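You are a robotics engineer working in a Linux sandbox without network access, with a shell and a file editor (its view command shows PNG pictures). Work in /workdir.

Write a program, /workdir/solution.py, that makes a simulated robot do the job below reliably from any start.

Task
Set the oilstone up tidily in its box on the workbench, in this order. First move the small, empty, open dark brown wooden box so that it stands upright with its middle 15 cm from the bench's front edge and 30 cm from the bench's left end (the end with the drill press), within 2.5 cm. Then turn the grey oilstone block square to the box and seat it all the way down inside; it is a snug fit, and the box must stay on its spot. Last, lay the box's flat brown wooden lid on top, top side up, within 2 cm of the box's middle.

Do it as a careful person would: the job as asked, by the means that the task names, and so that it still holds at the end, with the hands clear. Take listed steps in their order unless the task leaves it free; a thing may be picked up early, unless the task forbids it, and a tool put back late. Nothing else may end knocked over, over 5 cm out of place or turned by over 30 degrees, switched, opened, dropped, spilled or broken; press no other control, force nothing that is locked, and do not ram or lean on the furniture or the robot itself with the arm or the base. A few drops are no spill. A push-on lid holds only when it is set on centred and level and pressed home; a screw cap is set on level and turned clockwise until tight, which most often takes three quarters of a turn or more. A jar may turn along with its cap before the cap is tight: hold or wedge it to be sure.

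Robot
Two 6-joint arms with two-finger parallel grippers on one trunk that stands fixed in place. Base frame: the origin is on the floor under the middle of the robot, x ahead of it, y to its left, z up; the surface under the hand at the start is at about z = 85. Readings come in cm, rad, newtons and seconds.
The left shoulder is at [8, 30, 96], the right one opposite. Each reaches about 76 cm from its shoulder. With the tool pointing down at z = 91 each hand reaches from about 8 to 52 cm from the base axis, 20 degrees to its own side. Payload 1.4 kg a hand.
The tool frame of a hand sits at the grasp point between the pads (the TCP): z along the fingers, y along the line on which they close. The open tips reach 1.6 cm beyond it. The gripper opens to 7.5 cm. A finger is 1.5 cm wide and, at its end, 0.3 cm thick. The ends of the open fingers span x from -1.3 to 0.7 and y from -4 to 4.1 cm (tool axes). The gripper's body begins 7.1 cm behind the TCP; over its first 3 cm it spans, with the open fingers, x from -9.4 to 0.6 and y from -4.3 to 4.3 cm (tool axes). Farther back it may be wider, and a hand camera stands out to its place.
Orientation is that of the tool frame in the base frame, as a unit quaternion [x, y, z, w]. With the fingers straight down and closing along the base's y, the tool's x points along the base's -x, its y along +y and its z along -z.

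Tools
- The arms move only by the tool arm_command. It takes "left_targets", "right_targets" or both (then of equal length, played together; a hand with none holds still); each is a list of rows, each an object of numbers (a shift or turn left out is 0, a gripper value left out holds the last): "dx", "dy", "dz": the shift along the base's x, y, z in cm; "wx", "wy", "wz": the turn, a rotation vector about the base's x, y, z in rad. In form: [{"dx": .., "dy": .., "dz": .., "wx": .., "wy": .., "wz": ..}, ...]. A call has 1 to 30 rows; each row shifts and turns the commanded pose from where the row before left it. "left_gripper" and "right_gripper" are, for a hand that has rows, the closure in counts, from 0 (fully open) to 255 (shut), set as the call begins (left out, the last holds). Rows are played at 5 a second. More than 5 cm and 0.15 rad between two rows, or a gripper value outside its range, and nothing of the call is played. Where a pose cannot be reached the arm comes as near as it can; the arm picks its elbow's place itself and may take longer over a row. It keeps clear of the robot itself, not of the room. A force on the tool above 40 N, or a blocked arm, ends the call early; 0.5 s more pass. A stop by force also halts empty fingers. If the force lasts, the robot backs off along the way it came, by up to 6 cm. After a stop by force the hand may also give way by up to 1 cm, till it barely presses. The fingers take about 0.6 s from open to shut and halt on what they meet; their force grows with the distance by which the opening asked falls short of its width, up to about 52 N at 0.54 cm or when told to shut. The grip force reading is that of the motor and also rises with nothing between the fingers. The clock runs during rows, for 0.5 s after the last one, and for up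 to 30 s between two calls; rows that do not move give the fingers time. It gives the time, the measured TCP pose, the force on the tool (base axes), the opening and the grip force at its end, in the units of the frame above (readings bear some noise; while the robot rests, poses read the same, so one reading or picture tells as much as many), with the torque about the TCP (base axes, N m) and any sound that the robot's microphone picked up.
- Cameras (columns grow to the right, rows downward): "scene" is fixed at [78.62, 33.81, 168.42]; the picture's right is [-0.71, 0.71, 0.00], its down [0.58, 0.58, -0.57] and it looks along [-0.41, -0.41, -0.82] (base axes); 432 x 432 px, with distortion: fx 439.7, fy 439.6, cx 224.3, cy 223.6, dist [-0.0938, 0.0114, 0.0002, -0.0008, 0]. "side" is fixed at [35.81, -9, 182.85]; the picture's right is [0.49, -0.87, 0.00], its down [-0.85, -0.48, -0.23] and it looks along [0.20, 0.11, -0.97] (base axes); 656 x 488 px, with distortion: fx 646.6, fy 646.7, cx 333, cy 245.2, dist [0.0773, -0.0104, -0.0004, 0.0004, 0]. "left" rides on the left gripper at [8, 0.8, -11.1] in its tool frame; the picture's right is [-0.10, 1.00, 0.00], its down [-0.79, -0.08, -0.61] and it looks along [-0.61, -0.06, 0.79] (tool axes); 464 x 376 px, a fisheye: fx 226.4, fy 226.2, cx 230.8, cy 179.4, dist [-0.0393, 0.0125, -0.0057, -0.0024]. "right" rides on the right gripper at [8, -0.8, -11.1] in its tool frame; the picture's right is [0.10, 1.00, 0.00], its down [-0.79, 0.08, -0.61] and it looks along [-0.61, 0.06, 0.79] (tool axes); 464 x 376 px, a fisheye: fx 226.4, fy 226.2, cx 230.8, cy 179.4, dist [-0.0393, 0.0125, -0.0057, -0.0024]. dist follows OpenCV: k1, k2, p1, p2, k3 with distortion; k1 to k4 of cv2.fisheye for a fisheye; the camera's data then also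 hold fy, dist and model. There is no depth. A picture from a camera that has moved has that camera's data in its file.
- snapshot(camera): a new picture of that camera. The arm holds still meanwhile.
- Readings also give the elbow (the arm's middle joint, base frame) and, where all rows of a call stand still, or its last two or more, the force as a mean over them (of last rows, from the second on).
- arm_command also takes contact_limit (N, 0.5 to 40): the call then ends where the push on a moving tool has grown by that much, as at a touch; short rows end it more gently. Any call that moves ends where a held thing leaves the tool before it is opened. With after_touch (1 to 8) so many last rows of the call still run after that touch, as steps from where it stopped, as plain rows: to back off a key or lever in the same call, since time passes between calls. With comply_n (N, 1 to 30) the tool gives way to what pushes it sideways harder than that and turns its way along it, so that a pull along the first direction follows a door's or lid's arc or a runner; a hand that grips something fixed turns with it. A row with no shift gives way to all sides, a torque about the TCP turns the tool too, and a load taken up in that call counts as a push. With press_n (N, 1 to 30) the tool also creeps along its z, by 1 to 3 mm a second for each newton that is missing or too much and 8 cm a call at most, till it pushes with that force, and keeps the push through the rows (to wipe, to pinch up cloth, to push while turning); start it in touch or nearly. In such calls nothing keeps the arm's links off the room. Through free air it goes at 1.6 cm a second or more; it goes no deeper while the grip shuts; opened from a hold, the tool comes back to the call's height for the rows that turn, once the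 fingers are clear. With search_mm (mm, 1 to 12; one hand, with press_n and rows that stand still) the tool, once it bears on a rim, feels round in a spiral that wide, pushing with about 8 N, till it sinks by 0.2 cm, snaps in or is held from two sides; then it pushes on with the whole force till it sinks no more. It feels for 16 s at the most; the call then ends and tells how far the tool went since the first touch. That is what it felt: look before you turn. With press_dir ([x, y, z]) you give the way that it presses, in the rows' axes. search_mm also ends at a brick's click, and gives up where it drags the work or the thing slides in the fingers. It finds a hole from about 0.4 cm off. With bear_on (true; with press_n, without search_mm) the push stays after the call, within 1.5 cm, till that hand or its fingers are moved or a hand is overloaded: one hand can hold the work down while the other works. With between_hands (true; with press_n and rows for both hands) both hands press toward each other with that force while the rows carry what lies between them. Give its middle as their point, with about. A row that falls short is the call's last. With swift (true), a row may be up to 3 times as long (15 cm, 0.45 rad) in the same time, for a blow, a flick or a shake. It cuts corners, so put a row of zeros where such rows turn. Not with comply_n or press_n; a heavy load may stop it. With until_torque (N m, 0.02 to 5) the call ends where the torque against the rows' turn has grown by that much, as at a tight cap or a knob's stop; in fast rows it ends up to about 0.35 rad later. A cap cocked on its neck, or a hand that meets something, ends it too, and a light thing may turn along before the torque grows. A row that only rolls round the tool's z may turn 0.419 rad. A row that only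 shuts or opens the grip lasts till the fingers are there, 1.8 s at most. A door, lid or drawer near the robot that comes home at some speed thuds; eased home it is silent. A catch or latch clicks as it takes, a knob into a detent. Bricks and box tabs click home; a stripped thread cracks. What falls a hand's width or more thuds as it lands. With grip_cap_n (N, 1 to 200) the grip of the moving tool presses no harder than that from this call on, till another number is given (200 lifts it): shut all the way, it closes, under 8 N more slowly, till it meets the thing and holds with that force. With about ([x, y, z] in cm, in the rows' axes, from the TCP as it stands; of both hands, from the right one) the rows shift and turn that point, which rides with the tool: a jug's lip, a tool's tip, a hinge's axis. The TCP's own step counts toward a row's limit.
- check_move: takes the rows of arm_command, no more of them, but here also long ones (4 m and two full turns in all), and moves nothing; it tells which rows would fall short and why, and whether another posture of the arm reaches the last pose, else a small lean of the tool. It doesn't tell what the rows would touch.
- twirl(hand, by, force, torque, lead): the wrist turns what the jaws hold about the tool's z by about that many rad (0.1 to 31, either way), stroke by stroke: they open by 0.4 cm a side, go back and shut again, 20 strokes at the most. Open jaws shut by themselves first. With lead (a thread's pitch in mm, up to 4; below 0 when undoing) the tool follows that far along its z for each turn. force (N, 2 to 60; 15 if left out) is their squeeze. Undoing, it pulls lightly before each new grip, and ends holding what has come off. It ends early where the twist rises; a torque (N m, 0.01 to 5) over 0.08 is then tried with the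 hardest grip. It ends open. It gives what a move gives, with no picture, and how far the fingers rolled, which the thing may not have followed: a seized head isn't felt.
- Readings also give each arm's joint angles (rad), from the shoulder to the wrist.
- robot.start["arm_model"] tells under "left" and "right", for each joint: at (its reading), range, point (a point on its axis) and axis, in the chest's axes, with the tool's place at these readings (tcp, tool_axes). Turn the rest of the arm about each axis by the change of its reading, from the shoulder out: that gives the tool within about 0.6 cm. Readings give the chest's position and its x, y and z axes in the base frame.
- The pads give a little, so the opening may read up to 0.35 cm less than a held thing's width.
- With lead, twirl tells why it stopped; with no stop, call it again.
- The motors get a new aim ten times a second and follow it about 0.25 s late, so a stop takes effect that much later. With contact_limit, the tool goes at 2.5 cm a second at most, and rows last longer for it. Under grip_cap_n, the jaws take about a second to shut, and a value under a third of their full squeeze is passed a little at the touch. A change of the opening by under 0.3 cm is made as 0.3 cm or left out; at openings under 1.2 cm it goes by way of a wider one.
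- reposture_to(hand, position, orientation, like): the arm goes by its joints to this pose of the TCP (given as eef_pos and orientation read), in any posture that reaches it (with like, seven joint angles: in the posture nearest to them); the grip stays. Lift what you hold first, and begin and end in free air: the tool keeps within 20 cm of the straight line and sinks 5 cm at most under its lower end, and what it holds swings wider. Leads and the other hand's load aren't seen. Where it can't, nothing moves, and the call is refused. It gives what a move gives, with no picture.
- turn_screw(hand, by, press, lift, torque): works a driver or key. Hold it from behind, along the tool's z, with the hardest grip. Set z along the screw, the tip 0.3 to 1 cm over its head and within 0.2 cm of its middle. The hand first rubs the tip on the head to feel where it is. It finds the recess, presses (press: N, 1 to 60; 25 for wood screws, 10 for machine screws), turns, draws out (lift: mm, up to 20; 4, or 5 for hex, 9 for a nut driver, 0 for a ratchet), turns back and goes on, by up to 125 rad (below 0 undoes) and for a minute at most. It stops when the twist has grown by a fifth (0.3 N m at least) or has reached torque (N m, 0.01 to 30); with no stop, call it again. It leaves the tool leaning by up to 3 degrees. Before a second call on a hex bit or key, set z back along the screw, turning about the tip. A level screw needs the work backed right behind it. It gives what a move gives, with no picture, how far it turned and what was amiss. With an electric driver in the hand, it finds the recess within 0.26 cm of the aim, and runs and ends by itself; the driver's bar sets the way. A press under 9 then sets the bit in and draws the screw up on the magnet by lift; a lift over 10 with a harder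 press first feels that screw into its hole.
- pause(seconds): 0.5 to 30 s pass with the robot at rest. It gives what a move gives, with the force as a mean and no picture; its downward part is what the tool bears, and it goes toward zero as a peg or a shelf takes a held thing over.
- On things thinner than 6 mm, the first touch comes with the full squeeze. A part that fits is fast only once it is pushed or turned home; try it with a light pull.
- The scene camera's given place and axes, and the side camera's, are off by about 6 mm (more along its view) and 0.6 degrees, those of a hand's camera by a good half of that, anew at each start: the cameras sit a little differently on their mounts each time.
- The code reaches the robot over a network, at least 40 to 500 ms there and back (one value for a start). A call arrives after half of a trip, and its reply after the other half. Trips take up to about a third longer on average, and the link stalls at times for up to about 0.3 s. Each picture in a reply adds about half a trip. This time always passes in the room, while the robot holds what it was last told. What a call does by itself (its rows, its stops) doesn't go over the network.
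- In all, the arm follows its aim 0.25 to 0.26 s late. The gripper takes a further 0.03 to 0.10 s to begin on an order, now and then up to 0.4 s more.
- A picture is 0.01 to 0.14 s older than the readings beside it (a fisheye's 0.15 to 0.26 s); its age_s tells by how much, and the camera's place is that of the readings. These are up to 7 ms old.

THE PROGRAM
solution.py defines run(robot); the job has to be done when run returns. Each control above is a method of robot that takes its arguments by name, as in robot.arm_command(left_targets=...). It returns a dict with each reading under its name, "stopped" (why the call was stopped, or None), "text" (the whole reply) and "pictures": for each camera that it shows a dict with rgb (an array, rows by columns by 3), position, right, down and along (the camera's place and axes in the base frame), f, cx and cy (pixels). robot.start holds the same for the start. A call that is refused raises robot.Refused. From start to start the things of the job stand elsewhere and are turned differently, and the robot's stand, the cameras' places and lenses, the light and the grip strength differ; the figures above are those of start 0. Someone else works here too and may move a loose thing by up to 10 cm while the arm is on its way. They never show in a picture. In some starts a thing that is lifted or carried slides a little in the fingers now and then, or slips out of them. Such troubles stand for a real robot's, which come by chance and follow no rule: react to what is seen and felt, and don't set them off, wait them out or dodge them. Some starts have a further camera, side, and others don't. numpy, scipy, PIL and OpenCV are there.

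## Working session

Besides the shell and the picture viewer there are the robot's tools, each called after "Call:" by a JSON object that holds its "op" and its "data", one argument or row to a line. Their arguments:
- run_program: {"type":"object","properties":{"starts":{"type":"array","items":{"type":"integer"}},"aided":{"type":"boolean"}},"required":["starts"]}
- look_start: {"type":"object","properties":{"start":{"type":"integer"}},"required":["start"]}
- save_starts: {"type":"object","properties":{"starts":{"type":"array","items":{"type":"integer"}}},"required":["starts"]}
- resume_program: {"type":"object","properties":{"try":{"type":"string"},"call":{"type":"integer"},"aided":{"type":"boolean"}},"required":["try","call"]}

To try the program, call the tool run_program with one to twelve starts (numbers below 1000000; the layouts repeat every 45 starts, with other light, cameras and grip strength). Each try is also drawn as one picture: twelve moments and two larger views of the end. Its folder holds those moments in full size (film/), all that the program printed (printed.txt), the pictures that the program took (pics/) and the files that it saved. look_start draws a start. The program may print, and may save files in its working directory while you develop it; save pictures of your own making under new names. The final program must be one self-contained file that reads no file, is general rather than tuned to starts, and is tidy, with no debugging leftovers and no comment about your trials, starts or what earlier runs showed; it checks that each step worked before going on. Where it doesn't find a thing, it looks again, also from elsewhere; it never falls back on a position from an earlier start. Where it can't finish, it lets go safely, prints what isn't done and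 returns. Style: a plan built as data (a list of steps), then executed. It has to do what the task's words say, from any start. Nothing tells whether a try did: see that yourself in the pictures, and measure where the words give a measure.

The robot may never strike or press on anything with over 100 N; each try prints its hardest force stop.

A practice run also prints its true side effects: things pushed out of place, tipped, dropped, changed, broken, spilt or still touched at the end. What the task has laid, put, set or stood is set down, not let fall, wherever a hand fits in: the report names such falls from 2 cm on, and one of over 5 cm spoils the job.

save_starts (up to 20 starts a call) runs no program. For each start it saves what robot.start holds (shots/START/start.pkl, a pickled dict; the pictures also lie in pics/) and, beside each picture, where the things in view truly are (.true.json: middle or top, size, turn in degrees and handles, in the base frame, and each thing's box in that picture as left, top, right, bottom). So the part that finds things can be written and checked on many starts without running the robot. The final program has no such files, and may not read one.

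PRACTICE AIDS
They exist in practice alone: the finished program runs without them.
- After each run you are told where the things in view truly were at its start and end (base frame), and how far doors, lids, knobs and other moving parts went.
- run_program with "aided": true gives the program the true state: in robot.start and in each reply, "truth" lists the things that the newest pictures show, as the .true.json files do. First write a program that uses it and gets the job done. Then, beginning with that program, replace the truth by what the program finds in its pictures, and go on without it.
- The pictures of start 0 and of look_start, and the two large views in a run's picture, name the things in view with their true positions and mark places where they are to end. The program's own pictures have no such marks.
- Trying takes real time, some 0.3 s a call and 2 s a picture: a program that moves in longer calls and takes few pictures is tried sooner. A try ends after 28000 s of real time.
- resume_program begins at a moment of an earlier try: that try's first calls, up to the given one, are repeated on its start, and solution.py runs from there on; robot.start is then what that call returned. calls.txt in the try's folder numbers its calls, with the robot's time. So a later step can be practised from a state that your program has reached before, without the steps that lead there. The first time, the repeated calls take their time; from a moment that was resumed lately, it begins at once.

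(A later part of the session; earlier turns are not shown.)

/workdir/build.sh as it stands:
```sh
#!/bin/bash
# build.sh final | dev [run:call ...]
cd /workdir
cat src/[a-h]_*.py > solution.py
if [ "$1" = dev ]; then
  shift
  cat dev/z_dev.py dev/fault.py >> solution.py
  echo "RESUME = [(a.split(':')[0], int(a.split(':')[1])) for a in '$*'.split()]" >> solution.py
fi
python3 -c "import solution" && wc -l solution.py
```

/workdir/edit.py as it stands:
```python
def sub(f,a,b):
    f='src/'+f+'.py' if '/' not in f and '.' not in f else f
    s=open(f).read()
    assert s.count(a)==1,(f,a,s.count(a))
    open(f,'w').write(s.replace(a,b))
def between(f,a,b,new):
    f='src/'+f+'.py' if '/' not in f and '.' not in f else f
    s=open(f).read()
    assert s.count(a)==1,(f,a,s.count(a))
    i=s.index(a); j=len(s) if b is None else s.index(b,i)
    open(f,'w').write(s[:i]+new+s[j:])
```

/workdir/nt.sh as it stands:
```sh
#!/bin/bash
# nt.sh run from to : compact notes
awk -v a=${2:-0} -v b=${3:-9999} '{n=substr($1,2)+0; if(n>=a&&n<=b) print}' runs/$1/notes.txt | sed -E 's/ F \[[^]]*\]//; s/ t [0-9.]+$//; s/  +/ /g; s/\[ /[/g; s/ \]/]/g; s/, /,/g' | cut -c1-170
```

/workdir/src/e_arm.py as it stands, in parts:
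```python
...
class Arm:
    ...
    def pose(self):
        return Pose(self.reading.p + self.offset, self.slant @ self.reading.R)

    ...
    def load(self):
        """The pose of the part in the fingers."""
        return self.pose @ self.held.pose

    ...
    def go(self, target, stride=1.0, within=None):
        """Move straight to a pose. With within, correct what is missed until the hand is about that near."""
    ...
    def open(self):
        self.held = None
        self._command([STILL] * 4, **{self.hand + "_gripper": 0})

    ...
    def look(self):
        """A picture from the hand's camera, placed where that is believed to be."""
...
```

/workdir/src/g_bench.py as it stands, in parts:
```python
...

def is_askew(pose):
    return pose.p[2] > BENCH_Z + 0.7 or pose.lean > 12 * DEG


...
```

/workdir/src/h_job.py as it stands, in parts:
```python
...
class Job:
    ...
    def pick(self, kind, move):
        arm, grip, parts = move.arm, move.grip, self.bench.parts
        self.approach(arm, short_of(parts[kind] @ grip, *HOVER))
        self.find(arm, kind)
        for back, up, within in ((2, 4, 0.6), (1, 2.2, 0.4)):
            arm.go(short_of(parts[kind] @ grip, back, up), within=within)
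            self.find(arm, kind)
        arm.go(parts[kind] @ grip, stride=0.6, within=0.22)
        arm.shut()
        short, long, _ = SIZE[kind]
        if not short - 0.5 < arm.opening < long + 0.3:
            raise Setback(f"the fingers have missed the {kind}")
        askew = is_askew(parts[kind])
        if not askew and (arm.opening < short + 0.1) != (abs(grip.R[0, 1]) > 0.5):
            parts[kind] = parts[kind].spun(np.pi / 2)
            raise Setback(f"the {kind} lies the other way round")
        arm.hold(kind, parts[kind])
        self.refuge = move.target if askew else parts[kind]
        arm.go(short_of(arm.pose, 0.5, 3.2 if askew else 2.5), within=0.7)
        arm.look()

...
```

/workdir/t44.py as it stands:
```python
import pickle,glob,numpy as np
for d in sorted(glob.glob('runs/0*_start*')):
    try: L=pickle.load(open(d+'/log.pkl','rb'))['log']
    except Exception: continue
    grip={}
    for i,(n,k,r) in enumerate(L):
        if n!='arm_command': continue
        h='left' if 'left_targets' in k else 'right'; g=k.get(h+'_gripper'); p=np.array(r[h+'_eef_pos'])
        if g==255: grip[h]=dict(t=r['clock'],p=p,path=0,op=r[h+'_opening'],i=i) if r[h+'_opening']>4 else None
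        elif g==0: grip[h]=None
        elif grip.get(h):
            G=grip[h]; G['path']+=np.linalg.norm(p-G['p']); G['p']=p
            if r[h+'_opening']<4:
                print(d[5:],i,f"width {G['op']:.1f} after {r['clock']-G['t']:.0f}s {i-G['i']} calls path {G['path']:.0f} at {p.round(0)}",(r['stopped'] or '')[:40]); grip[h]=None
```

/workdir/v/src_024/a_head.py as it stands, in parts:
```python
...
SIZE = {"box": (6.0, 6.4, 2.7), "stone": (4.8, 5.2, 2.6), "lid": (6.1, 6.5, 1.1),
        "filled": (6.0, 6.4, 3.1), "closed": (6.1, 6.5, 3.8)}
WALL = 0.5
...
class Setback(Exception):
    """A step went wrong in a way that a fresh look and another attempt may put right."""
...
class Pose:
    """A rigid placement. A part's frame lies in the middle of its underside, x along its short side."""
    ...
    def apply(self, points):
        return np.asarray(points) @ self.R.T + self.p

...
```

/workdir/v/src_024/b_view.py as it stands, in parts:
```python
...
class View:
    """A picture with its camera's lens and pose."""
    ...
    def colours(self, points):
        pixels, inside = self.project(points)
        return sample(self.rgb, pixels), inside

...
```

```bash
cd /workdir && cat > /tmp/e.py <<'EOF'
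from edit import *
sub('g_bench','''def is_askew(pose):''','''def shows_recess(view, lid):
    """Whether the lid lies upside down: then the inside of its far wall shows darker than its middle."""
    ahead = (lid.p - view.pose.p) @ lid.R
    axis, (middle, wall) = np.argmax(np.abs(ahead[:2])), np.zeros((2, 9, 3))
    middle[:, 1 - axis] = wall[:, 1 - axis] = np.linspace(-1.5, 1.5, 9)
    middle[:, 2], wall[:, 2] = SIZE["lid"][2], SIZE["lid"][2] - 0.3
    wall[:, axis] = np.sign(ahead[axis]) * (SIZE["lid"][axis] / 2 - WALL)
    return np.median(view.colours(lid.apply(wall))[0].sum(1) / view.colours(lid.apply(middle))[0].sum(1))


def is_askew(pose):''')
EOF
PYTHONPATH=. python3 /tmp/e.py; cat > t45.py <<'EOF'
import pickle,glob,sys,re
exec(''.join(open(f).read() for f in sorted(glob.glob('src/[a-g]_*.py'))))
for d in sorted(glob.glob('runs/01[12]_*')+glob.glob('runs/02[345]_*')):
    D=pickle.load(open(d+'/log.pkl','rb')); L=D['log']; sc=[]
    calls=[int(m) for m in re.findall(r'\[(\d+)\] SIGHT \w+ lid',open(d+'/notes.txt').read())]
    for i,kind,vp,fp,score,cov in D['ev']:
        if kind!='lid' or score<.45 or i not in calls: continue
        v=View(L[i][2]['pictures'][L[i][1]['camera']]); v.pose=Pose(*vp)
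        sc.append(shows_recess(v,Pose(*fp)))
    print(d[5:],np.round(sc,2))
EOF
OMP_NUM_THREADS=1 python3 t45.py
```

```text
011_start11 [0.92 0.98 1.  ]
011_start15 [1.   1.04 1.06]
011_start17 [1.03 1.13 1.19]
011_start24 [1.03 1.14 1.03]
011_start4 [1.05 1.14 1.25]
011_start9 [1.05 1.18 1.25]
012_start0 [1.17 1.18 1.24 1.46]
012_start1 [1.02 1.11 1.62 1.05 1.05 1.13]
012_start2 [1.11 1.16 1.11]
012_start3 [1.05 1.03 1.24 1.22 1.04 1.06]
012_start5 [1.05 1.13 1.2 ]
012_start6 [1.07 1.15 1.13]
012_start7 [1.15 1.17 1.4 ]
012_start8 [1.05 1.13 1.56]
023_start10 [1.06 1.04 1.02]
023_start12 [1.04 1.11 1.15]
023_start13 []
023_start14 [1.08 1.11 1.17]
023_start16 [1.07 1.11 1.18 1.02 1.1  1.13]
023_start18 [1.06 1.12 1.55]
024_start13 [1.03 1.01 1.08 1.11 1.14 1.1  0.7  0.4  0.38]
024_start16 [1.05 1.08 1.18]
024_start18 [1.04 1.12 1.37]
024_start19 [1.   1.21 1.16 1.09 1.07 1.01]
024_start20 []
024_start21 [1.13 1.19 1.13]
025_start18 [1.06 1.18 1.18 1.05 1.03 1.06]
025_start19 [0.99 1.36 1.23 1.04 0.99 1.01 0.96 1.04 1.06]
025_start20 [1.02 1.01 1.16 0.95 1.05 1.04 0.96 1.19 1.59]
025_start21 [1.09 1.26 1.13 0.68 0.88 0.76 1.01 1.01 0.99 1.1  1.1  1.13]
```

```bash
cd /workdir && cat > /tmp/e.py <<'EOF'
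from edit import *
sub('g_bench','''    return np.median(view.colours(lid.apply(wall))[0].sum(1) / view.colours(lid.apply(middle))[0].sum(1))
''','''    return view.colours(lid.apply(wall))[0].sum() < 0.6 * view.colours(lid.apply(middle))[0].sum()
''')
sub('h_job','''        arm.go(parts[kind] @ grip, stride=0.6, within=0.22)
''','''        askew = is_askew(parts[kind])
        if kind == "lid" and not askew and shows_recess(arm.look(), parts[kind]):
            raise Setback("the lid lies upside down")
        arm.go(parts[kind] @ grip, stride=0.6, within=0.22)
''')
sub('h_job','''        askew = is_askew(parts[kind])
        if not askew and (arm''','''        if not askew and (arm''')
EOF
PYTHONPATH=. python3 /tmp/e.py; : > dev/fault.py; ./build.sh dev; cp -r src v/src_026
```

```text
1535 solution.py
```

Call:
{"op": "run_program", "data": {
  "starts": [22,23,25,26,27,28,29],
  "aided": true
}}

```text
start 22: the program ran to its end; ended at 233 s after 133 calls; force stops 0; side effects: none; picture: runs/026_start22/film.png
truly, at the start (base frame, cm): oilstone box middle [57.3, -14.5, 86.3], turned 101.0 degrees; workbench left end top [53.0, 11.0, 85.0], turned -90.0 degrees; oilstone middle [47.2, 9.5, 86.3], turned -2.0 degrees; oilstone box top [57.3, -14.5, 85.5], turned 101.0 degrees; oilstone box lid middle [48.8, -28.8, 85.5], turned -143.0 degrees; raw lid casting middle [68.0, -26.5, 85.7], turned -90.0 degrees; lid blank middle [68.0, -36.0, 85.5], turned -90.0 degrees; lid blank middle [69.5, -31.5, 85.5], turned -90.0 degrees; raw lid casting middle [69.5, -22.5, 85.7], turned -90.0 degrees; needle file middle [66.7, -46.5, 85.1], turned -86.0 degrees; safety goggles middle [75.0, 20.0, 88.7], turned -75.0 degrees; mixing cup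 middle [71.0, -17.5, 87.4], turned -90.0 degrees; stirring stick middle [75.0, -26.5, 85.1], turned -82.0 degrees; silicone lid mould middle [73.0, -45.0, 86.6], turned -90.0 degrees; kitchen scale tare button middle [69.5, -7.5, 86.9], slid to -0.0 (shut 0.0, open 0.2); part-a resin bottle middle [81.5, -35.0, 90.6], turned -80.0 degrees
truly, at the end (base frame, cm): oilstone box middle [56.4, 2.9, 86.3], turned 142.0 degrees; workbench left end top [53.0, 11.0, 85.0], turned -90.0 degrees; oilstone middle [56.5, 2.9, 86.8], turned -38.0 degrees; oilstone box top [56.4, 2.9, 85.5], turned 142.0 degrees; oilstone box lid middle [56.4, 3.0, 88.2], turned -38.0 degrees
truly, parts that move: kitchen scale tare button slides from 0 (shut) to 2 (open) mm: -0 at the start, -0 to -0 on the way, -0 at the end; drill press switch turns from -24 (shut) to 24 (open) degrees: -24 at the start, -24 to -24 on the way, -24 at the end; drill feed lever turns from 0 (shut) to 80 (open) degrees: -0 at the start, -0 to -0 on the way, -0 at the end
Setback: the left hand does not get where it should
Setback: the stone has left the fingers
The oilstone is set up in its box.
calls 134

start 23: the program ran to its end; ended at 176 s after 110 calls; force stops 0; side effects: none; picture: runs/026_start23/film.png
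truly, at the start (base frame, cm): oilstone box middle [53.3, -5.1, 86.3], turned 154.0 degrees; workbench left end top [48.0, 16.0, 85.0], turned -90.0 degrees; oilstone middle [41.9, 29.2, 86.3], turned -106.0 degrees; oilstone box top [53.3, -5.1, 85.5], turned 154.0 degrees; oilstone box lid middle [53.0, -14.3, 85.5], turned 13.0 degrees; lid blank middle [63.0, -31.0, 85.5], turned -90.0 degrees; raw lid casting middle [63.0, -21.5, 85.7], turned -90.0 degrees; lid blank middle [64.5, -26.5, 85.5], turned -90.0 degrees; needle file middle [61.7, -41.5, 85.1], turned -86.0 degrees; raw lid casting middle [64.5, -17.5, 85.7], turned -90.0 degrees; safety goggles middle [70.0, 25.0, 88.7], turned -75.0 degrees; silicone lid mould middle [68.0, -40.0, 86.6], turned -90.0 degrees; stirring stick middle [70.0, -21.5, 85.1], turned -82.0 degrees; mixing cup middle [66.0, -12.5, 87.4], turned -90.0 degrees; part-a resin bottle middle [76.5, -30.0, 90.6], turned -80.0 degrees; red marking pen middle [68.7, -52.4, 85.3], turned 136.0 degrees
truly, at the end (base frame, cm): oilstone box middle [50.1, 7.7, 86.3], turned -133.0 degrees; workbench left end top [48.0, 16.0, 85.0], turned -90.0 degrees; oilstone middle [50.2, 7.8, 86.8], turned -133.0 degrees; oilstone box top [50.1, 7.7, 85.5], turned -133.0 degrees; oilstone box lid middle [50.3, 7.9, 88.2], turned 47.0 degrees; needle file middle [61.7, -41.5, 85.1], turned -86.0 degrees; lid blank middle [63.0, -31.0, 85.5], turned -90.0 degrees
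truly, parts that move: kitchen scale tare button slides from 0 (shut) to 2 (open) mm: -0 at the start, -0 to -0 on the way, -0 at the end; drill press switch turns from -24 (shut) to 24 (open) degrees: -24 at the start, -24 to -24 on the way, -24 at the end; drill chuck turns from 0 (shut) to 360 (open) degrees: 0 at the start, 0 to 0 on the way, 0 at the end; drill quill slides from 0 (shut) to 34 (open) mm: -0 at the start, -0 to -0 on the way, -0 at the end; drill feed lever turns from 0 (shut) to 80 (open) degrees: -0 at the start, -0 to -0 on the way, -0 at the end; disc sander switch turns from -24 (shut) to 24 (open) degrees: -24 at the start, -24 to -24 on the way, -24 at the end
The oilstone is set up in its box.
calls 111

start 25: the program ran to its end; ended at 199 s after 124 calls; force stops 0; side effects: none; picture: runs/026_start25/film.png
truly, at the start (base frame, cm): oilstone box middle [58.7, -0.6, 86.3], turned -96.0 degrees; workbench left end top [53.0, 21.0, 85.0], turned -90.0 degrees; oilstone middle [48.9, 26.9, 86.3], turned -152.0 degrees; oilstone box top [58.7, -0.6, 85.5], turned -96.0 degrees; oilstone box lid middle [52.6, -10.6, 85.5], turned 66.0 degrees; needle file middle [66.7, -36.5, 85.1], turned -86.0 degrees; lid blank middle [68.0, -26.0, 85.5], turned -90.0 degrees; lid blank middle [69.5, -21.5, 85.5], turned -90.0 degrees; raw lid casting middle [68.0, -16.5, 85.7], turned -90.0 degrees; safety goggles middle [75.0, 30.0, 88.7], turned -75.0 degrees; silicone lid mould middle [73.0, -35.0, 86.6], turned -90.0 degrees; raw lid casting middle [69.5, -12.5, 85.7], turned -90.0 degrees; stirring stick middle [75.0, -16.5, 85.1], turned -82.0 degrees; red marking pen middle [73.7, -47.4, 85.3], turned 136.0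 degrees; mixing cup middle [71.0, -7.5, 87.4], turned -90.0 degrees; kitchen scale tare button middle [69.5, 2.5, 86.9], slid to -0.0 (shut 0.0, open 0.2)
truly, at the end (base frame, cm): oilstone box middle [55.6, 13.0, 86.3], turned -114.0 degrees; workbench left end top [53.0, 21.0, 85.0], turned -90.0 degrees; oilstone box top [55.6, 13.0, 85.5], turned -114.0 degrees; oilstone box lid middle [55.6, 13.0, 88.2], turned 66.0 degrees
truly, parts that move: kitchen scale tare button slides from 0 (shut) to 2 (open) mm: -0 at the start, -0 to -0 on the way, -0 at the end; drill press switch turns from -24 (shut) to 24 (open) degrees: -24 at the start, -24 to -24 on the way, -24 at the end; disc sander switch turns from -24 (shut) to 24 (open) degrees: -24 at the start, -24 to -24 on the way, -24 at the end; drill chuck turns from 0 (shut) to 360 (open) degrees: 0 at the start, 0 to 0 on the way, 0 at the end; drill quill slides from 0 (shut) to 34 (open) mm: -0 at the start, -0 to -0 on the way, -0 at the end; drill feed lever turns from 0 (shut) to 80 (open) degrees: -0 at the start, -0 to -0 on the way, -0 at the end
Setback: the lid is not where it was
The oilstone is set up in its box.
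calls 125

start 26: the program ran to its end; ended at 201 s after 117 calls; force stops 0; side effects: none; picture: runs/026_start26/film.png
truly, at the start (base frame, cm): oilstone box middle [52.0, -0.8, 86.3], turned -60.0 degrees; workbench left end top [48.0, 11.0, 85.0], turned -90.0 degrees; oilstone middle [45.1, 11.6, 86.3], turned 107.0 degrees; oilstone box top [52.0, -0.8, 85.5], turned -60.0 degrees; oilstone box lid middle [54.1, -21.1, 85.5], turned 98.0 degrees; raw lid casting middle [63.0, -26.5, 85.7], turned -90.0 degrees; lid blank middle [63.0, -36.0, 85.5], turned -90.0 degrees; lid blank middle [64.5, -31.5, 85.5], turned -90.0 degrees; raw lid casting middle [64.5, -22.5, 85.7], turned -90.0 degrees; needle file middle [61.7, -46.5, 85.1], turned -86.0 degrees; mixing cup middle [66.0, -17.5, 87.4], turned -90.0 degrees; safety goggles middle [70.0, 20.0, 88.7], turned -75.0 degrees; stirring stick middle [70.0, -26.5, 85.1], turned -82.0 degrees; silicone lid mould middle [68.0, -45.0, 86.6], turned -90.0 degrees; kitchen scale tare button middle [64.5, -7.5, 86.9], slid to -0.0 (shut 0.0, open 0.2); part-a resin bottle middle [76.5, -35.0, 90.6], turned -80.0 degrees
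truly, at the end (base frame, cm): oilstone box middle [50.4, 2.8, 86.3], turned -38.0 degrees; workbench left end top [48.0, 11.0, 85.0], turned -90.0 degrees; oilstone middle [50.3, 2.8, 86.8], turned 142.0 degrees; oilstone box top [50.4, 2.8, 85.5], turned -38.0 degrees; oilstone box lid middle [50.3, 2.7, 88.2], turned 142.0 degrees; lid blank middle [63.0, -36.0, 85.5], turned -90.0 degrees; raw lid casting middle [63.0, -26.5, 85.7], turned -90.0 degrees
truly, parts that move: kitchen scale tare button slides from 0 (shut) to 2 (open) mm: -0 at the start, -0 to -0 on the way, -0 at the end; drill feed lever turns from 0 (shut) to 80 (open) degrees: -0 at the start, -0 to -0 on the way, -0 at the end; disc sander switch turns from -24 (shut) to 24 (open) degrees: -24 at the start, -24 to -24 on the way, -24 at the end; sanding disc turns from 0 (shut) to 360 (open) degrees: 0 at the start, 0 to 0 on the way, 0 at the end; drill press switch turns from -24 (shut) to 24 (open) degrees: -24 at the start, -24 to -24 on the way, -24 at the end; drill chuck turns from 0 (shut) to 360 (open) degrees: 0 at the start, 0 to 0 on the way, 0 at the end
Setback: the stone has left the fingers
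The oilstone is set up in its box.
calls 118

start 27: the program ran to its end; ended at 186 s after 116 calls; force stops 0; side effects: none; picture: runs/026_start27/film.png
truly, at the start (base frame, cm): oilstone box middle [57.0, 7.2, 86.3], turned -60.0 degrees; workbench left end top [53.0, 21.0, 85.0], turned -90.0 degrees; oilstone middle [56.2, 33.0, 86.3], turned 128.0 degrees; oilstone box top [57.0, 7.2, 85.5], turned -60.0 degrees; oilstone box lid middle [55.5, -18.9, 85.5], turned 11.0 degrees; needle file middle [66.7, -36.5, 85.1], turned -86.0 degrees; lid blank middle [68.0, -26.0, 85.5], turned -90.0 degrees; lid blank middle [69.5, -21.5, 85.5], turned -90.0 degrees; raw lid casting middle [68.0, -16.5, 85.7], turned -90.0 degrees; safety goggles middle [75.0, 30.0, 88.7], turned -75.0 degrees; silicone lid mould middle [73.0, -35.0, 86.6], turned -90.0 degrees; raw lid casting middle [69.5, -12.5, 85.7], turned -90.0 degrees; stirring stick middle [75.0, -16.5, 85.1], turned -82.0 degrees; mixing cup middle [71.0, -7.5, 87.4], turned -90.0 degrees; red marking pen middle [73.7, -47.4, 85.3], turned 136.0 degrees; kitchen scale tare button middle [69.5, 2.5, 86.9], slid to -0.0 (shut 0.0, open 0.2)
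truly, at the end (base frame, cm): oilstone box middle [55.3, 13.4, 86.3], turned -130.0 degrees; workbench left end top [53.0, 21.0, 85.0], turned -90.0 degrees; oilstone middle [55.4, 13.2, 86.8], turned 50.0 degrees; oilstone box top [55.3, 13.4, 85.5], turned -130.0 degrees; oilstone box lid middle [55.3, 13.6, 88.7], turned 50.0 degrees
truly, parts that move: kitchen scale tare button slides from 0 (shut) to 2 (open) mm: -0 at the start, -0 to -0 on the way, -0 at the end; drill press switch turns from -24 (shut) to 24 (open) degrees: -24 at the start, -24 to -24 on the way, -24 at the end; drill feed lever turns from 0 (shut) to 80 (open) degrees: -0 at the start, -0 to -0 on the way, -0 at the end; drill chuck turns from 0 (shut) to 360 (open) degrees: 0 at the start, 0 to 0 on the way, 0 at the end; drill quill slides from 0 (shut) to 34 (open) mm: -0 at the start, -0 to -0 on the way, -0 at the end; disc sander switch turns from -24 (shut) to 24 (open) degrees: -24 at the start, -24 to -24 on the way, -24 at the end; sanding disc turns from 0 (shut) to 360 (open) degrees: 0 at the start, 0 to 0 on the way, 0 at the end
Setback: the stone is not where it was
The oilstone is set up in its box.
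calls 117

start 28: the program ran to its end; ended at 260 s after 154 calls; force stops 0; side effects: none; picture: runs/026_start28/film.png
truly, at the start (base frame, cm): oilstone box middle [62.0, 1.3, 86.3], turned -60.0 degrees; workbench left end top [58.0, 16.0, 85.0], turned -90.0 degrees; oilstone middle [62.5, 26.9, 86.3], turned 76.0 degrees; oilstone box top [62.0, 1.3, 85.5], turned -60.0 degrees; oilstone box lid middle [53.9, -13.3, 85.5], turned -12.0 degrees; lid blank middle [73.0, -31.0, 85.5], turned -90.0 degrees; needle file middle [71.7, -41.5, 85.1], turned -86.0 degrees; raw lid casting middle [73.0, -21.5, 85.7], turned -90.0 degrees; lid blank middle [74.5, -26.5, 85.5], turned -90.0 degrees; raw lid casting middle [74.5, -17.5, 85.7], turned -90.0 degrees; safety goggles middle [80.0, 25.0, 88.7], turned -75.0 degrees; silicone lid mould middle [78.0, -40.0, 86.6], turned -90.0 degrees; mixing cup middle [76.0, -12.5, 87.4], turned -90.0 degrees; stirring stick middle [80.0, -21.5, 85.1], turned -82.0 degrees; kitchen scale tare button middle [74.5, -2.5, 86.9], slid to -0.0 (shut 0.0, open 0.2)
truly, at the end (base frame, cm): oilstone box middle [60.2, 8.8, 86.3], turned -129.0 degrees; workbench left end top [58.0, 16.0, 85.0], turned -90.0 degrees; oilstone middle [60.2, 8.7, 86.8], turned 51.0 degrees; oilstone box top [60.2, 8.8, 85.5], turned -129.0 degrees; oilstone box lid middle [60.6, 9.1, 88.5], turned 50.0 degrees
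truly, parts that move: kitchen scale tare button slides from 0 (shut) to 2 (open) mm: -0 at the start, -0 to -0 on the way, -0 at the end; drill press switch turns from -24 (shut) to 24 (open) degrees: -24 at the start, -24 to -24 on the way, -24 at the end; drill feed lever turns from 0 (shut) to 80 (open) degrees: -0 at the start, -0 to -0 on the way, -0 at the end; drill chuck turns from 0 (shut) to 360 (open) degrees: 0 at the start, 0 to 0 on the way, 0 at the end; drill quill slides from 0 (shut) to 34 (open) mm: -0 at the start, -0 to -0 on the way, -0 at the end; sanding disc turns from 0 (shut) to 360 (open) degrees: 0 at the start, 0 to 0 on the way, 0 at the end; disc sander switch turns from -24 (shut) to 24 (open) degrees: -24 at the start, -24 to -24 on the way, -24 at the end
Setback: the stone has left the fingers
The oilstone is set up in its box.
calls 155

start 29: the program ran to its end; ended at 268 s after 148 calls; force stops 0; side effects: none; picture: runs/026_start29/film.png
truly, at the start (base frame, cm): oilstone box middle [62.3, -8.1, 86.3], turned 167.0 degrees; workbench left end top [53.0, 16.0, 85.0], turned -90.0 degrees; oilstone middle [59.3, 18.2, 86.3], turned 177.0 degrees; oilstone box top [62.3, -8.1, 85.5], turned 167.0 degrees; oilstone box lid middle [54.8, -31.4, 85.5], turned 26.0 degrees; lid blank middle [68.0, -31.0, 85.5], turned -90.0 degrees; raw lid casting middle [68.0, -21.5, 85.7], turned -90.0 degrees; needle file middle [66.7, -41.5, 85.1], turned -86.0 degrees; lid blank middle [69.5, -26.5, 85.5], turned -90.0 degrees; raw lid casting middle [69.5, -17.5, 85.7], turned -90.0 degrees; safety goggles middle [75.0, 25.0, 88.7], turned -75.0 degrees; silicone lid mould middle [73.0, -40.0, 86.6],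 turned -90.0 degrees; mixing cup middle [71.0, -12.5, 87.4], turned -90.0 degrees; stirring stick middle [75.0, -21.5, 85.1], turned -82.0 degrees; kitchen scale tare button middle [69.5, -2.5, 86.9], slid to -0.0 (shut 0.0, open 0.2); red marking pen middle [73.7, -52.4, 85.3], turned 136.0 degrees
truly, at the end (base frame, cm): oilstone box middle [55.2, 8.2, 86.3], turned -169.0 degrees; workbench left end top [53.0, 16.0, 85.0], turned -90.0 degrees; oilstone middle [55.1, 8.2, 86.8], turned -169.0 degrees; oilstone box top [55.2, 8.2, 85.5], turned -169.0 degrees; oilstone box lid middle [54.7, 8.2, 88.5], turned 11.0 degrees
truly, parts that move: kitchen scale tare button slides from 0 (shut) to 2 (open) mm: -0 at the start, -0 to -0 on the way, -0 at the end; drill press switch turns from -24 (shut) to 24 (open) degrees: -24 at the start, -24 to -24 on the way, -24 at the end; drill feed lever turns from 0 (shut) to 80 (open) degrees: -0 at the start, -0 to -0 on the way, -0 at the end; drill chuck turns from 0 (shut) to 360 (open) degrees: 0 at the start, 0 to 0 on the way, 0 at the end; drill quill slides from 0 (shut) to 34 (open) mm: -0 at the start, -0 to -0 on the way, -0 at the end; disc sander switch turns from -24 (shut) to 24 (open) degrees: -24 at the start, -24 to -24 on the way, -24 at the end
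Setback: the stone has left the fingers
Setback: the stone is not where it was
The oilstone is set up in its box.
calls 149
```

```bash
cd /workdir && python3 t44.py | grep 026; for s in 22 28 29; do echo == $s; grep -e SETBACK -e PICK -e NEAR -e SURVEY runs/026_start$s/notes.txt | sed -E 's/  +/ /g; s/ l0.0//g; s/ 85\. *\]/]/g' | cut -c1-150; done
```

```text
026_start22 50 width 5.1 after 2s 1 calls path 3 at [46.  8. 93.] stopped in row 6 (left hand): the held t
026_start26 39 width 5.2 after 2s 1 calls path 3 at [45. 12. 90.] stopped in row 6 (left hand): the held t
026_start28 68 width 4.7 after 6s 4 calls path 5 at [62. 27. 93.] stopped in row 4 (left hand): the held t
026_start29 47 width 5.1 after 3s 1 calls path 3 at [59. 18. 91.] stopped in row 6 (left hand): the held t
== 22
[8] SETBACK the left hand does not get where it should
[13] SURVEY spot [55.06 3.2 ] box: [ 57.1 -14.09] y100.1 stone: [47.24 9.92] y178.2 lid: [ 48.57 -28.35] y36.9
[13] PICK box right cost 1.1 tilt 40 twist 7 slack 10.5 -> twist 16 slack 4.6 lost 0.0 [55.06 3.2] y140.0
[40] SURVEY spot [55.06 3.2 ] box: [55.4 3.03] y141.1 stone: [47.15 9.94] y178.3 lid: [ 48.57 -28.35] y36.9
[40] PICK stone left cost 3.5 tilt 45 twist 25 slack 18.6 -> twist 10 slack 4.2 lost 0.0 [55.61 3.05 88.39] y141.1 l11.3
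[50] SETBACK the stone has left the fingers
[57] SURVEY spot [55.06 3.2 ] box: [55.4 3.03] y141.1 stone: [46.24 10.3] y178.0 lid: [ 48.57 -28.35] y36.9
[57] PICK stone left cost 3.5 tilt 45 twist 24 slack 19.5 -> twist 10 slack 4.2 lost 0.0 [55.61 3.05 88.39] y141.1 l11.3
[96] SURVEY spot [55.06 3.2 ] lid: [ 48.57 -28.34] y36.9 filled: [56.32 3.23] y142.0
[96] PICK lid right cost 3.1 tilt 45 twist 56 slack 15.9 -> twist 19 slack 5.0 lost 1.3 [56.32 3.23 87.7 ] y142.0
[133] SURVEY spot [55.06 3.2 ] closed: [56.36 3.31] y141.7
== 28
[6] SURVEY spot [59.67 8.09] box: [61.85 1.32] y120.0 stone: [62.31 27.04] y76.2 lid: [ 53.73 -13.47] y168.3
[6] PICK box right cost 3.9 tilt 50 twist 1 slack 4.6 -> twist 32 slack 5.2 lost 0.0 [57.7 2.08] y90.0
[32] SURVEY spot [59.67 8.09] box: [57.79 2.54] y90.3 stone: [62.31 27.04] y76.2 lid: [ 53.73 -13.48] y168.1
[32] PICK box left cost 1.5 tilt 40 twist 29 slack 4.1 -> twist 18 slack 5.7 lost 0.0 [59.67 8.09] y50.0
[56] SURVEY spot [59.67 8.09] box: [60. 8.81] y50.4 stone: [62.3 27.03] y76.3 lid: [ 53.73 -13.47] y168.2
[56] PICK stone left cost 5.0 tilt 50 twist 11 slack 11.7 -> twist 18 slack 3.8 lost 0.0 [60.21 8.83 88.39] y50.4 l11.3
[68] SETBACK the stone has left the fingers
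[79] NEAR stone None cpu 6.2
[83] SURVEY spot [59.67 8.09] box: [60.01 8.81] y50.5 stone: [61.94 27.1] y62.8 lid: [ 53.74 -13.47] y168.2
[83] PICK stone left cost 5.1 tilt 50 twist 25 slack 10.9 -> twist 18 slack 3.8 lost 0.0 [60.22 8.83 88.39] y50.5 l11.3
[119] SURVEY spot [59.67 8.09] lid: [ 53.73 -13.47] y168.3 filled: [60.01 8.82] y51.2
[119] PICK lid right cost 8.6 tilt 50 twist 32 slack 16.5 -> twist 16 slack 2.6 lost 0.0 [60.01 8.82 87.7 ] y-128.8
[154] SURVEY spot [59.67 8.09] closed: [60.31 9.14] y-129.5
== 29
[8] SURVEY spot [54.81 7.99] box: [62.21 -8.47] y167.2 stone: [59.11 17.94] y-2.9 lid: [ 54.6 -32.04] y26.2
[8] PICK box right cost 6.2 tilt 50 twist 34 slack 5.5 -> twist 28 slack 4.8 lost 0.0 [54.81 7.99] y-170.0
[38] SURVEY spot [54.81 7.99] box: [55.41 7.88] y-170.1 stone: [59.1 17.94] y-2.8 lid: [ 54.61 -32.02] y26.2
[38] PICK stone left cost 5.1 tilt 50 twist 10 slack 13.6 -> twist 34 slack 4.8 lost 0.0 [55.58 7.76 88.39] y9.9 l11.3
[47] SETBACK the stone has left the fingers
[54] SURVEY spot [54.81 7.99] box: [55.42 7.88] y-170.1 stone: [57.95 18.18] y-3.1 lid: [ 54.6 -32.04] y26.2
[54] PICK stone left cost 5.2 tilt 50 twist 10 slack 14.7 -> twist 34 slack 4.8 lost 0.1 [55.59 7.76 88.39] y9.9 l11.3
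[58] SETBACK the stone is not where it was
[62] SURVEY spot [54.81 7.99] box: [55.41 7.88] y-170.0 stone: [48.58 16.88] y-3.1 lid: [ 54.61 -32.02] y26.3
[62] PICK stone left cost 7.2 tilt 50 twist 14 slack 22.7 -> twist 34 slack 4.8 lost 0.0 [55.58 7.76 88.39] y10.0 l11.3
[99] SURVEY spot [54.81 7.99] lid: [ 54.6 -32.03] y26.3 filled: [54.71 7.73] y10.8
[99] PICK lid right cost 3.3 tilt 45 twist 29 slack 15.7 -> twist 27 slack 2.9 lost 0.0 [54.71 7.73 87.7 ] y10.8
[148] SURVEY spot [54.81 7.99] closed: [54.72 7.86] y10.5
```

```bash
cd /workdir && ./nt.sh 026_start22 0 12 | grep -v -e miss | cut -c1-230; ./nt.sh 026_start22 46 52 | cut -c1-170; python3 - <<'EOF'
import pickle
for s,c in ((22,50),(26,39),(29,47)):
    L=pickle.load(open(f'runs/026_start{s}/log.pkl','rb'))['log']
    for i in (c-1,c): r=L[i][2]; print(s,i,r['left_opening'],r['left_gripper_force'],r['left_contact_force'],r['left_eef_pos'],[l for l in r['text'].split('\n') if 'sound' in l or 'heard' in l], r['stopped'])
EOF
```

```text
[1] cmd l [-3. -0.01 7.5] [0. 0. 0.] -> [36.78,30.0,96.06] op 7.5 
[2] cmd l [-15.78 2.97 3.94] [-0.5 0.1 0.6] -> [21.18,33.3,100.33] op 7.5 
[3] cmd r [-3.02 0.02 7.55] [0. 0. 0.] -> [36.25,-30.27,96.1] op 7.5 
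[4] cmd r [-15.25 -2.76 3.9] [0.3 -0.9 0.1] -> [21.47,-32.97,100.44] op 7.5 
[5] snap scene box:[57.3,-14.5,86.3],101,t0 stone:[47.2,9.5,86.3],-2,t0 lid:[48.8,-28.8,85.5],-143,t0
[5] REPORT scene front [39.72 0.11 1. -0.] corner [39.87 34.11] stone [46.8 10.8] 178 0.88; lid [46.3 11.4] 178 0.53; box [56.7 -13.2] 100 0.78; lid [56.1 -13.1] 10 0.54;
[6] snap side box:[57.3,-14.5,86.3],101,t0 stone:[47.2,9.5,86.3],-2,t0 lid:[48.8,-28.8,85.5],-143,t0
[6] REPORT side front [40.28 0.11 1. -0.] corner None stone [47.5 9.1] -2 0.80; box [57.4 -14.9] 100 0.59; lid [57.7 -15.2] -168 0.56; lid [49. -29.3] 37 0.81;
[7] cmd l [20.82 2.7 -1.33] [-0.1 1. 0.1] -> [45.39,36.26,98.48] op 7.5 
[8] cmd l [0. 0. 0.] [0. 0. 0.] -> [45.4,36.27,98.49] op 7.5 
[8] SETBACK the left hand does not get where it should
[9] cmd l [-24.4 -3.3 1.51] [-0.8 6.8 -0.2] -> [19.4,33.1,100.22] op 7.5 
[10] snap scene box:[57.3,-14.5,86.3],101,t0 stone:[47.2,9.5,86.3],-2,t0 lid:[48.8,-28.8,85.5],-143,t0
[10] REPORT scene front [39.72 0.11 1. -0.] corner [39.87 34.1] stone [46.8 10.8] -2 0.88; lid [46.3 11.4] 178 0.57; box [56.8 -13.2] 100 0.77; lid [56.1 -13.2] 11 0.56; 
[11] snap side box:[57.3,-14.5,86.3],101,t0 stone:[47.2,9.5,86.3],-2,t0 lid:[48.8,-28.8,85.5],-143,t0
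[11] REPORT side front [40.28 0.11 1. -0.] corner None stone [47.5 9.1] 178 0.79; box [57.4 -14.9] 100 0.59; lid [57.7 -15.1] -169 0.56; lid [49. -29.3] 37 0.81;
[12] cmd l [22.6 2.9 -1.22] [0.5 -4.5 0.5] -> [41.73,35.62,98.85] op 7.5 
[46] cmd l [0.13 0.2 0.46] [-0.3 -0.1 0.4] -> [45.05,8.43,92.22] op 7.5 
[46] miss [-0.11 0.01 0.15] [0.3 -0. -0.1]
[47] snap left box:[55.5,2.7,86.3],141,t0 stone:[47.2,9.5,86.3],-2,t0 lid:[48.8,-28.8,85.5],-143,t0
[47] SIGHT left stone sc 0.81 d [0.06 0.1 0.17] rot [0.2 0.4 0.2] off [0.49 1.52 -2.38] slant [5.8 4.6 -0.]
[48] cmd l [1. 0.02 -1.86] [0.6 0.2 0.1] -> [46.15,8.28,90.41] op 7.5 
[48] miss [-0.12 0.17 -0.06] [0.1 0.1 -0.3]
[49] cmd l [0. 0. 0.] [0. 0. 0.] 255 -> [46.16,8.29,90.41] op 5.14 
[50] cmd l [-0.5 0.03 2.5] [-0. 0. 0.] -> [45.66,8.29,93.39] op 0.0 stopped in row 6 (left hand): the held thing left the tool; the commanded pose is now the measured one
[50] SETBACK the stone has left the fingers
[51] cmd l [-0.13 0.39 0.23] [-0.1 0.2 -0.] -> [45.71,8.45,93.47] op 0.0 
[52] cmd l [0. 0. 0.] [0. 0. 0.] 0 -> [45.68,8.42,93.46] op 7.49 
22 49 5.14 58.7 [-2.8, 2.0, -0.7] [46.16, 8.29, 90.41] [] None
22 50 0.0 30.0 [0.9, 0.9, -0.4] [45.66, 8.29, 93.39] [] stopped in row 6 (left hand): the held thing left the tool; the commanded pose is now the measured one
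26 38 5.15 51.8 [-0.2, 1.3, 1.4] [45.3, 11.94, 87.16] [] None
26 39 0.0 39.7 [0.5, 0.5, 0.6] [45.09, 12.24, 89.69] [] stopped in row 6 (left hand): the held thing left the tool; the commanded pose is now the measured one
29 46 5.12 59.9 [-2.1, 0.8, 0.6] [59.25, 18.15, 88.46] [] None
29 47 0.0 29.9 [0.7, 0.1, 0.0] [58.84, 18.11, 91.1] [] stopped in row 6 (left hand): the held thing left the tool; the commanded pose is now the measured one
```

```bash
cd /workdir && python3 - <<'EOF'
import pickle,numpy as np
np.set_printoptions(precision=3,suppress=True,linewidth=200)
L=pickle.load(open(f'runs/026_start22/log.pkl','rb'))['log']
print(L[0][2]['left_eef_pos'],L[0][2]['left_joint angles'],L[0][2]['left_orientation'])
for i in (1,2,7,8,9,12):
    n,k,r=L[i]; R=np.array([list(x.values()) for x in k['left_targets']]); print(i,len(R),R[0],R[2:].sum(0),r['left_eef_pos'],r['left_joint angles'],r['left_orientation'],r['clock'])
EOF
./nt.sh 026_start22 68 92 | grep -v -e miss -e LOAD | cut -c1-150
```

```text
[39.79, 30.03, 88.5] [0.003, 0.463, 0.0, 1.632, 1.04, 1.58, -0.005] [0.004, 1.0, 0.004, 0.003]
1 8 [ 0.066 -0.     0.267 -0.    -0.007 -0.   ] [-3.    -0.005  7.5    0.     0.     0.   ] [36.78, 30.0, 96.06] [0.005, 0.305, 0.0, 1.55, 1.285, 1.58, -0.005] [0.005, 1.0, 0.004, 0.001] 2.5
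2 9 [-0.04   0.001 -0.12  -0.002  0.001 -0.001] [-15.78    2.967   3.94   -0.008   0.002   0.01 ] [21.18, 33.3, 100.33] [-0.168, -0.291, 0.0, 1.977, 1.438, 1.571, -0.169] [0.001, 1.0, 0.001, 0.009] 5.0
7 11 [ 0.266  0.045 -0.045 -0.     0.001  0.   ] [20.82   2.7   -1.33  -0.002  0.018  0.002] [45.39, 36.26, 98.48] [-0.143, 0.585, 0.0, 1.033, 1.405, 1.569, -0.138] [-0.002, 0.998, 0.007, 0.059] 14.9
8 2 [0. 0. 0. 0. 0. 0.] [0. 0. 0. 0. 0. 0.] [45.4, 36.27, 98.49] [-0.143, 0.585, 0.0, 1.033, 1.405, 1.569, -0.138] [-0.002, 0.998, 0.007, 0.059] 16.0
9 12 [-0.015  0.113  0.191  0.004 -0.006 -0.   ] [-24.4    -3.303   1.51   -0.014   0.118  -0.004] [19.4, 33.1, 100.22] [-0.166, -0.274, 0.0, 1.99, 1.506, 1.576, -0.173] [0.004, 0.999, -0.004, -0.039] 18.9
12 12 [ 0.072 -0.053 -0.177 -0.006  0.014 -0.   ] [22.6    2.9   -1.22   0.008 -0.078  0.008] [41.73, 35.62, 98.85] [-0.143, 0.483, 0.0, 1.182, 1.422, 1.562, -0.143] [0.0, 1.0, 0.0, 0.028] 24.0
[68] snap left box:[55.5,2.7,86.3],141,t0 stone:[45.5,10.0,88.4],-2,t1 lid:[48.8,-28.8,85.5],-143,t0
[69] cmd l [0. 0. 2.08] [0. 0. -0.] -> [44.15,9.06,94.15] op 5.15 
[70] cmd l [2.17 -6.35 0.34] [0.3 -2.6 -17.6] -> [46.24,2.77,94.23] op 5.15 
[71] cmd l [2.06 -6.18 -0.25] [0.5 -2.9 -17.6] -> [48.42,-3.52,93.87] op 5.15 
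[72] snap left box:[55.5,2.7,86.3],141,t0 stone:[49.7,-2.5,89.4],-36,t1 lid:[48.8,-28.8,85.5],-143,t0
[72] SIGHT left box sc 0.70 d [-0.08 -0.39 0.61] rot [0.4 -0.5 -2.1] off [0.62 1.98 -2.72] slant [5.8 5.3 -0.]
[73] cmd l [0. 0. 0.84] [0. 0. -0.] -> [48.27,-3.4,94.21] op 5.15 
[74] cmd l [0.15 -0.11 0.49] [-0.7 -0.6 0.1] -> [48.36,-3.56,94.72] op 5.15 
[75] cmd l [4.54 4.92 0.5] [-0. 9.8 -3.2] -> [52.91,1.34,95.54] op 5.15 
[76] snap left box:[55.5,2.7,86.3],141,t0 stone:[53.3,1.9,91.4],-39,t12 lid:[48.8,-28.8,85.5],-143,t0
[76] SIGHT left box sc 0.70 d [0.51 0.7 -0.34] rot [0.1 -0.5 0.9] off [0.18 1.29 -2.36] slant [5.7 5.8 -0.1]
[77] cmd l [1.58 0.74 -1.35] [-0.1 -0.3 0.5] -> [54.33,2.16,93.83] op 5.15 
[78] cmd l [0.14 -0.05 0.32] [-0.2 -0.3 0.3] -> [54.63,2.13,94.21] op 5.15 
[79] snap left box:[55.5,2.7,86.3],141,t0 stone:[54.9,2.6,90.1],-39,t11 lid:[48.8,-28.8,85.5],-143,t0
[79] SIGHT left box sc 0.62 d [0.05 0.1 -0.02] rot [-0.2 0. -0.1] off [0.13 1.17 -2.33] slant [5.9 5.8 -0.1]
[80] cmd l [0.19 0.1 -0.95] [-0.2 0. -0.3] -> [54.87,2.37,93.2] op 5.15 
[81] cmd l [1.2 -0. -0.07] [-0. -0. -0.1] -> [55.96,2.41,93.16] op 5.15 
[82] cmd l [0.09 -0.05 -0.81] [0.1 -1.4 0.2] -> [56.12,2.16,92.43] op 5.15 
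[83] cmd l [-0.69 0.15 -0.61] [0.8 -10.1 1.2] -> [55.55,2.2,92.29] op 5.15 
[84] cmd l [-1.25 0.43 -0.47] [0.2 1.1 0.2] -> [54.85,2.51,92.28] op 5.15 
[84] LOWER gap 0.72
[85] cmd l [0. 0. -0.4] [0. 0. 0.] -> [54.85,2.45,92.1] op 5.15 
[86] cmd l [0. 0.03 -0.4] [0. 0. 0.] -> [54.99,2.38,92.07] op 5.15 
[86] LOWERED [0.14 -0.13 -0.21] load [55.63 3.09 86.87] y139.5 l2.4
[87] cmd l [0.21 -0.02 0.82] [-0.5 -0.9 -0.1] -> [55.09,2.5,92.22] op 5.15 
[88] cmd l [0. 0. 0.] [0. 0. 0.] 0 -> [55.15,2.44,92.28] op 7.46 
[89] cmd l [-0.38 0.32 3.] [0. -0. 0.] -> [54.98,2.64,95.76] op 7.46 
[90] cmd l [-1.9 1.63 3.5] [0. -0. 0.] -> [53.34,4.16,99.62] op 7.46 
[91] cmd l [0.4 -1.28 -2.29] [6.6 13.2 11.4] -> [53.67,2.81,97.3] op 7.46 
[92] snap left box:[56.4,2.9,86.3],142,t0 stone:[56.5,2.8,86.8],-38,t0 lid:[48.8,-28.8,85.5],-143,t0
[92] SEATED stone True whole 0.76 part 0.77 [-0. -0.03 0.56] y0.2 l0.7 far 0.5 tint [-0.21 -0.58 -0.2]
```

```bash
cd /workdir; ls; wc -l src/*; cat build.sh; cat dev/fault.py | wc -c
```

```text
build.sh
dbg.py
dev
e1.py
e2.py
edit.py
ev.py
kin.py
lt.sh
mock.py
ns.sh
nt.sh
pics
runs
shots
solution.py
src
start0
t1.py
t10.py
t11.py
t12.py
t13.py
t14.py
t15.py
t16.py
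t17.py
t18.py
t19.py
t2.py
t20.py
t21.py
t22.py
t23.py
t24.py
t25.py
t26.py
t27.py
t28.py
t29.py
t3.py
t30.py
t31.py
t32.py
t33.py
t34.py
t35.py
t36.py
t37.py
t38.py
t39.py
t4.py
t40.py
t41.py
t42.py
t43.py
t44.py
t45.py
t5.py
t6.py
t7.py
t8.py
t9.py
util.py
v
  100 src/a_head.py
   79 src/b_view.py
  234 src/c_fit.py
  103 src/d_map.py
  295 src/e_arm.py
  111 src/f_plan.py
  180 src/g_bench.py
  313 src/h_job.py
 1415 total
#!/bin/bash
# build.sh final | dev [run:call ...]
cd /workdir
cat src/[a-h]_*.py > solution.py
if [ "$1" = dev ]; then
  shift
  cat dev/z_dev.py dev/fault.py >> solution.py
  echo "RESUME = [(a.split(':')[0], int(a.split(':')[1])) for a in '$*'.split()]" >> solution.py
fi
python3 -c "import solution" && wc -l solution.py
0
```

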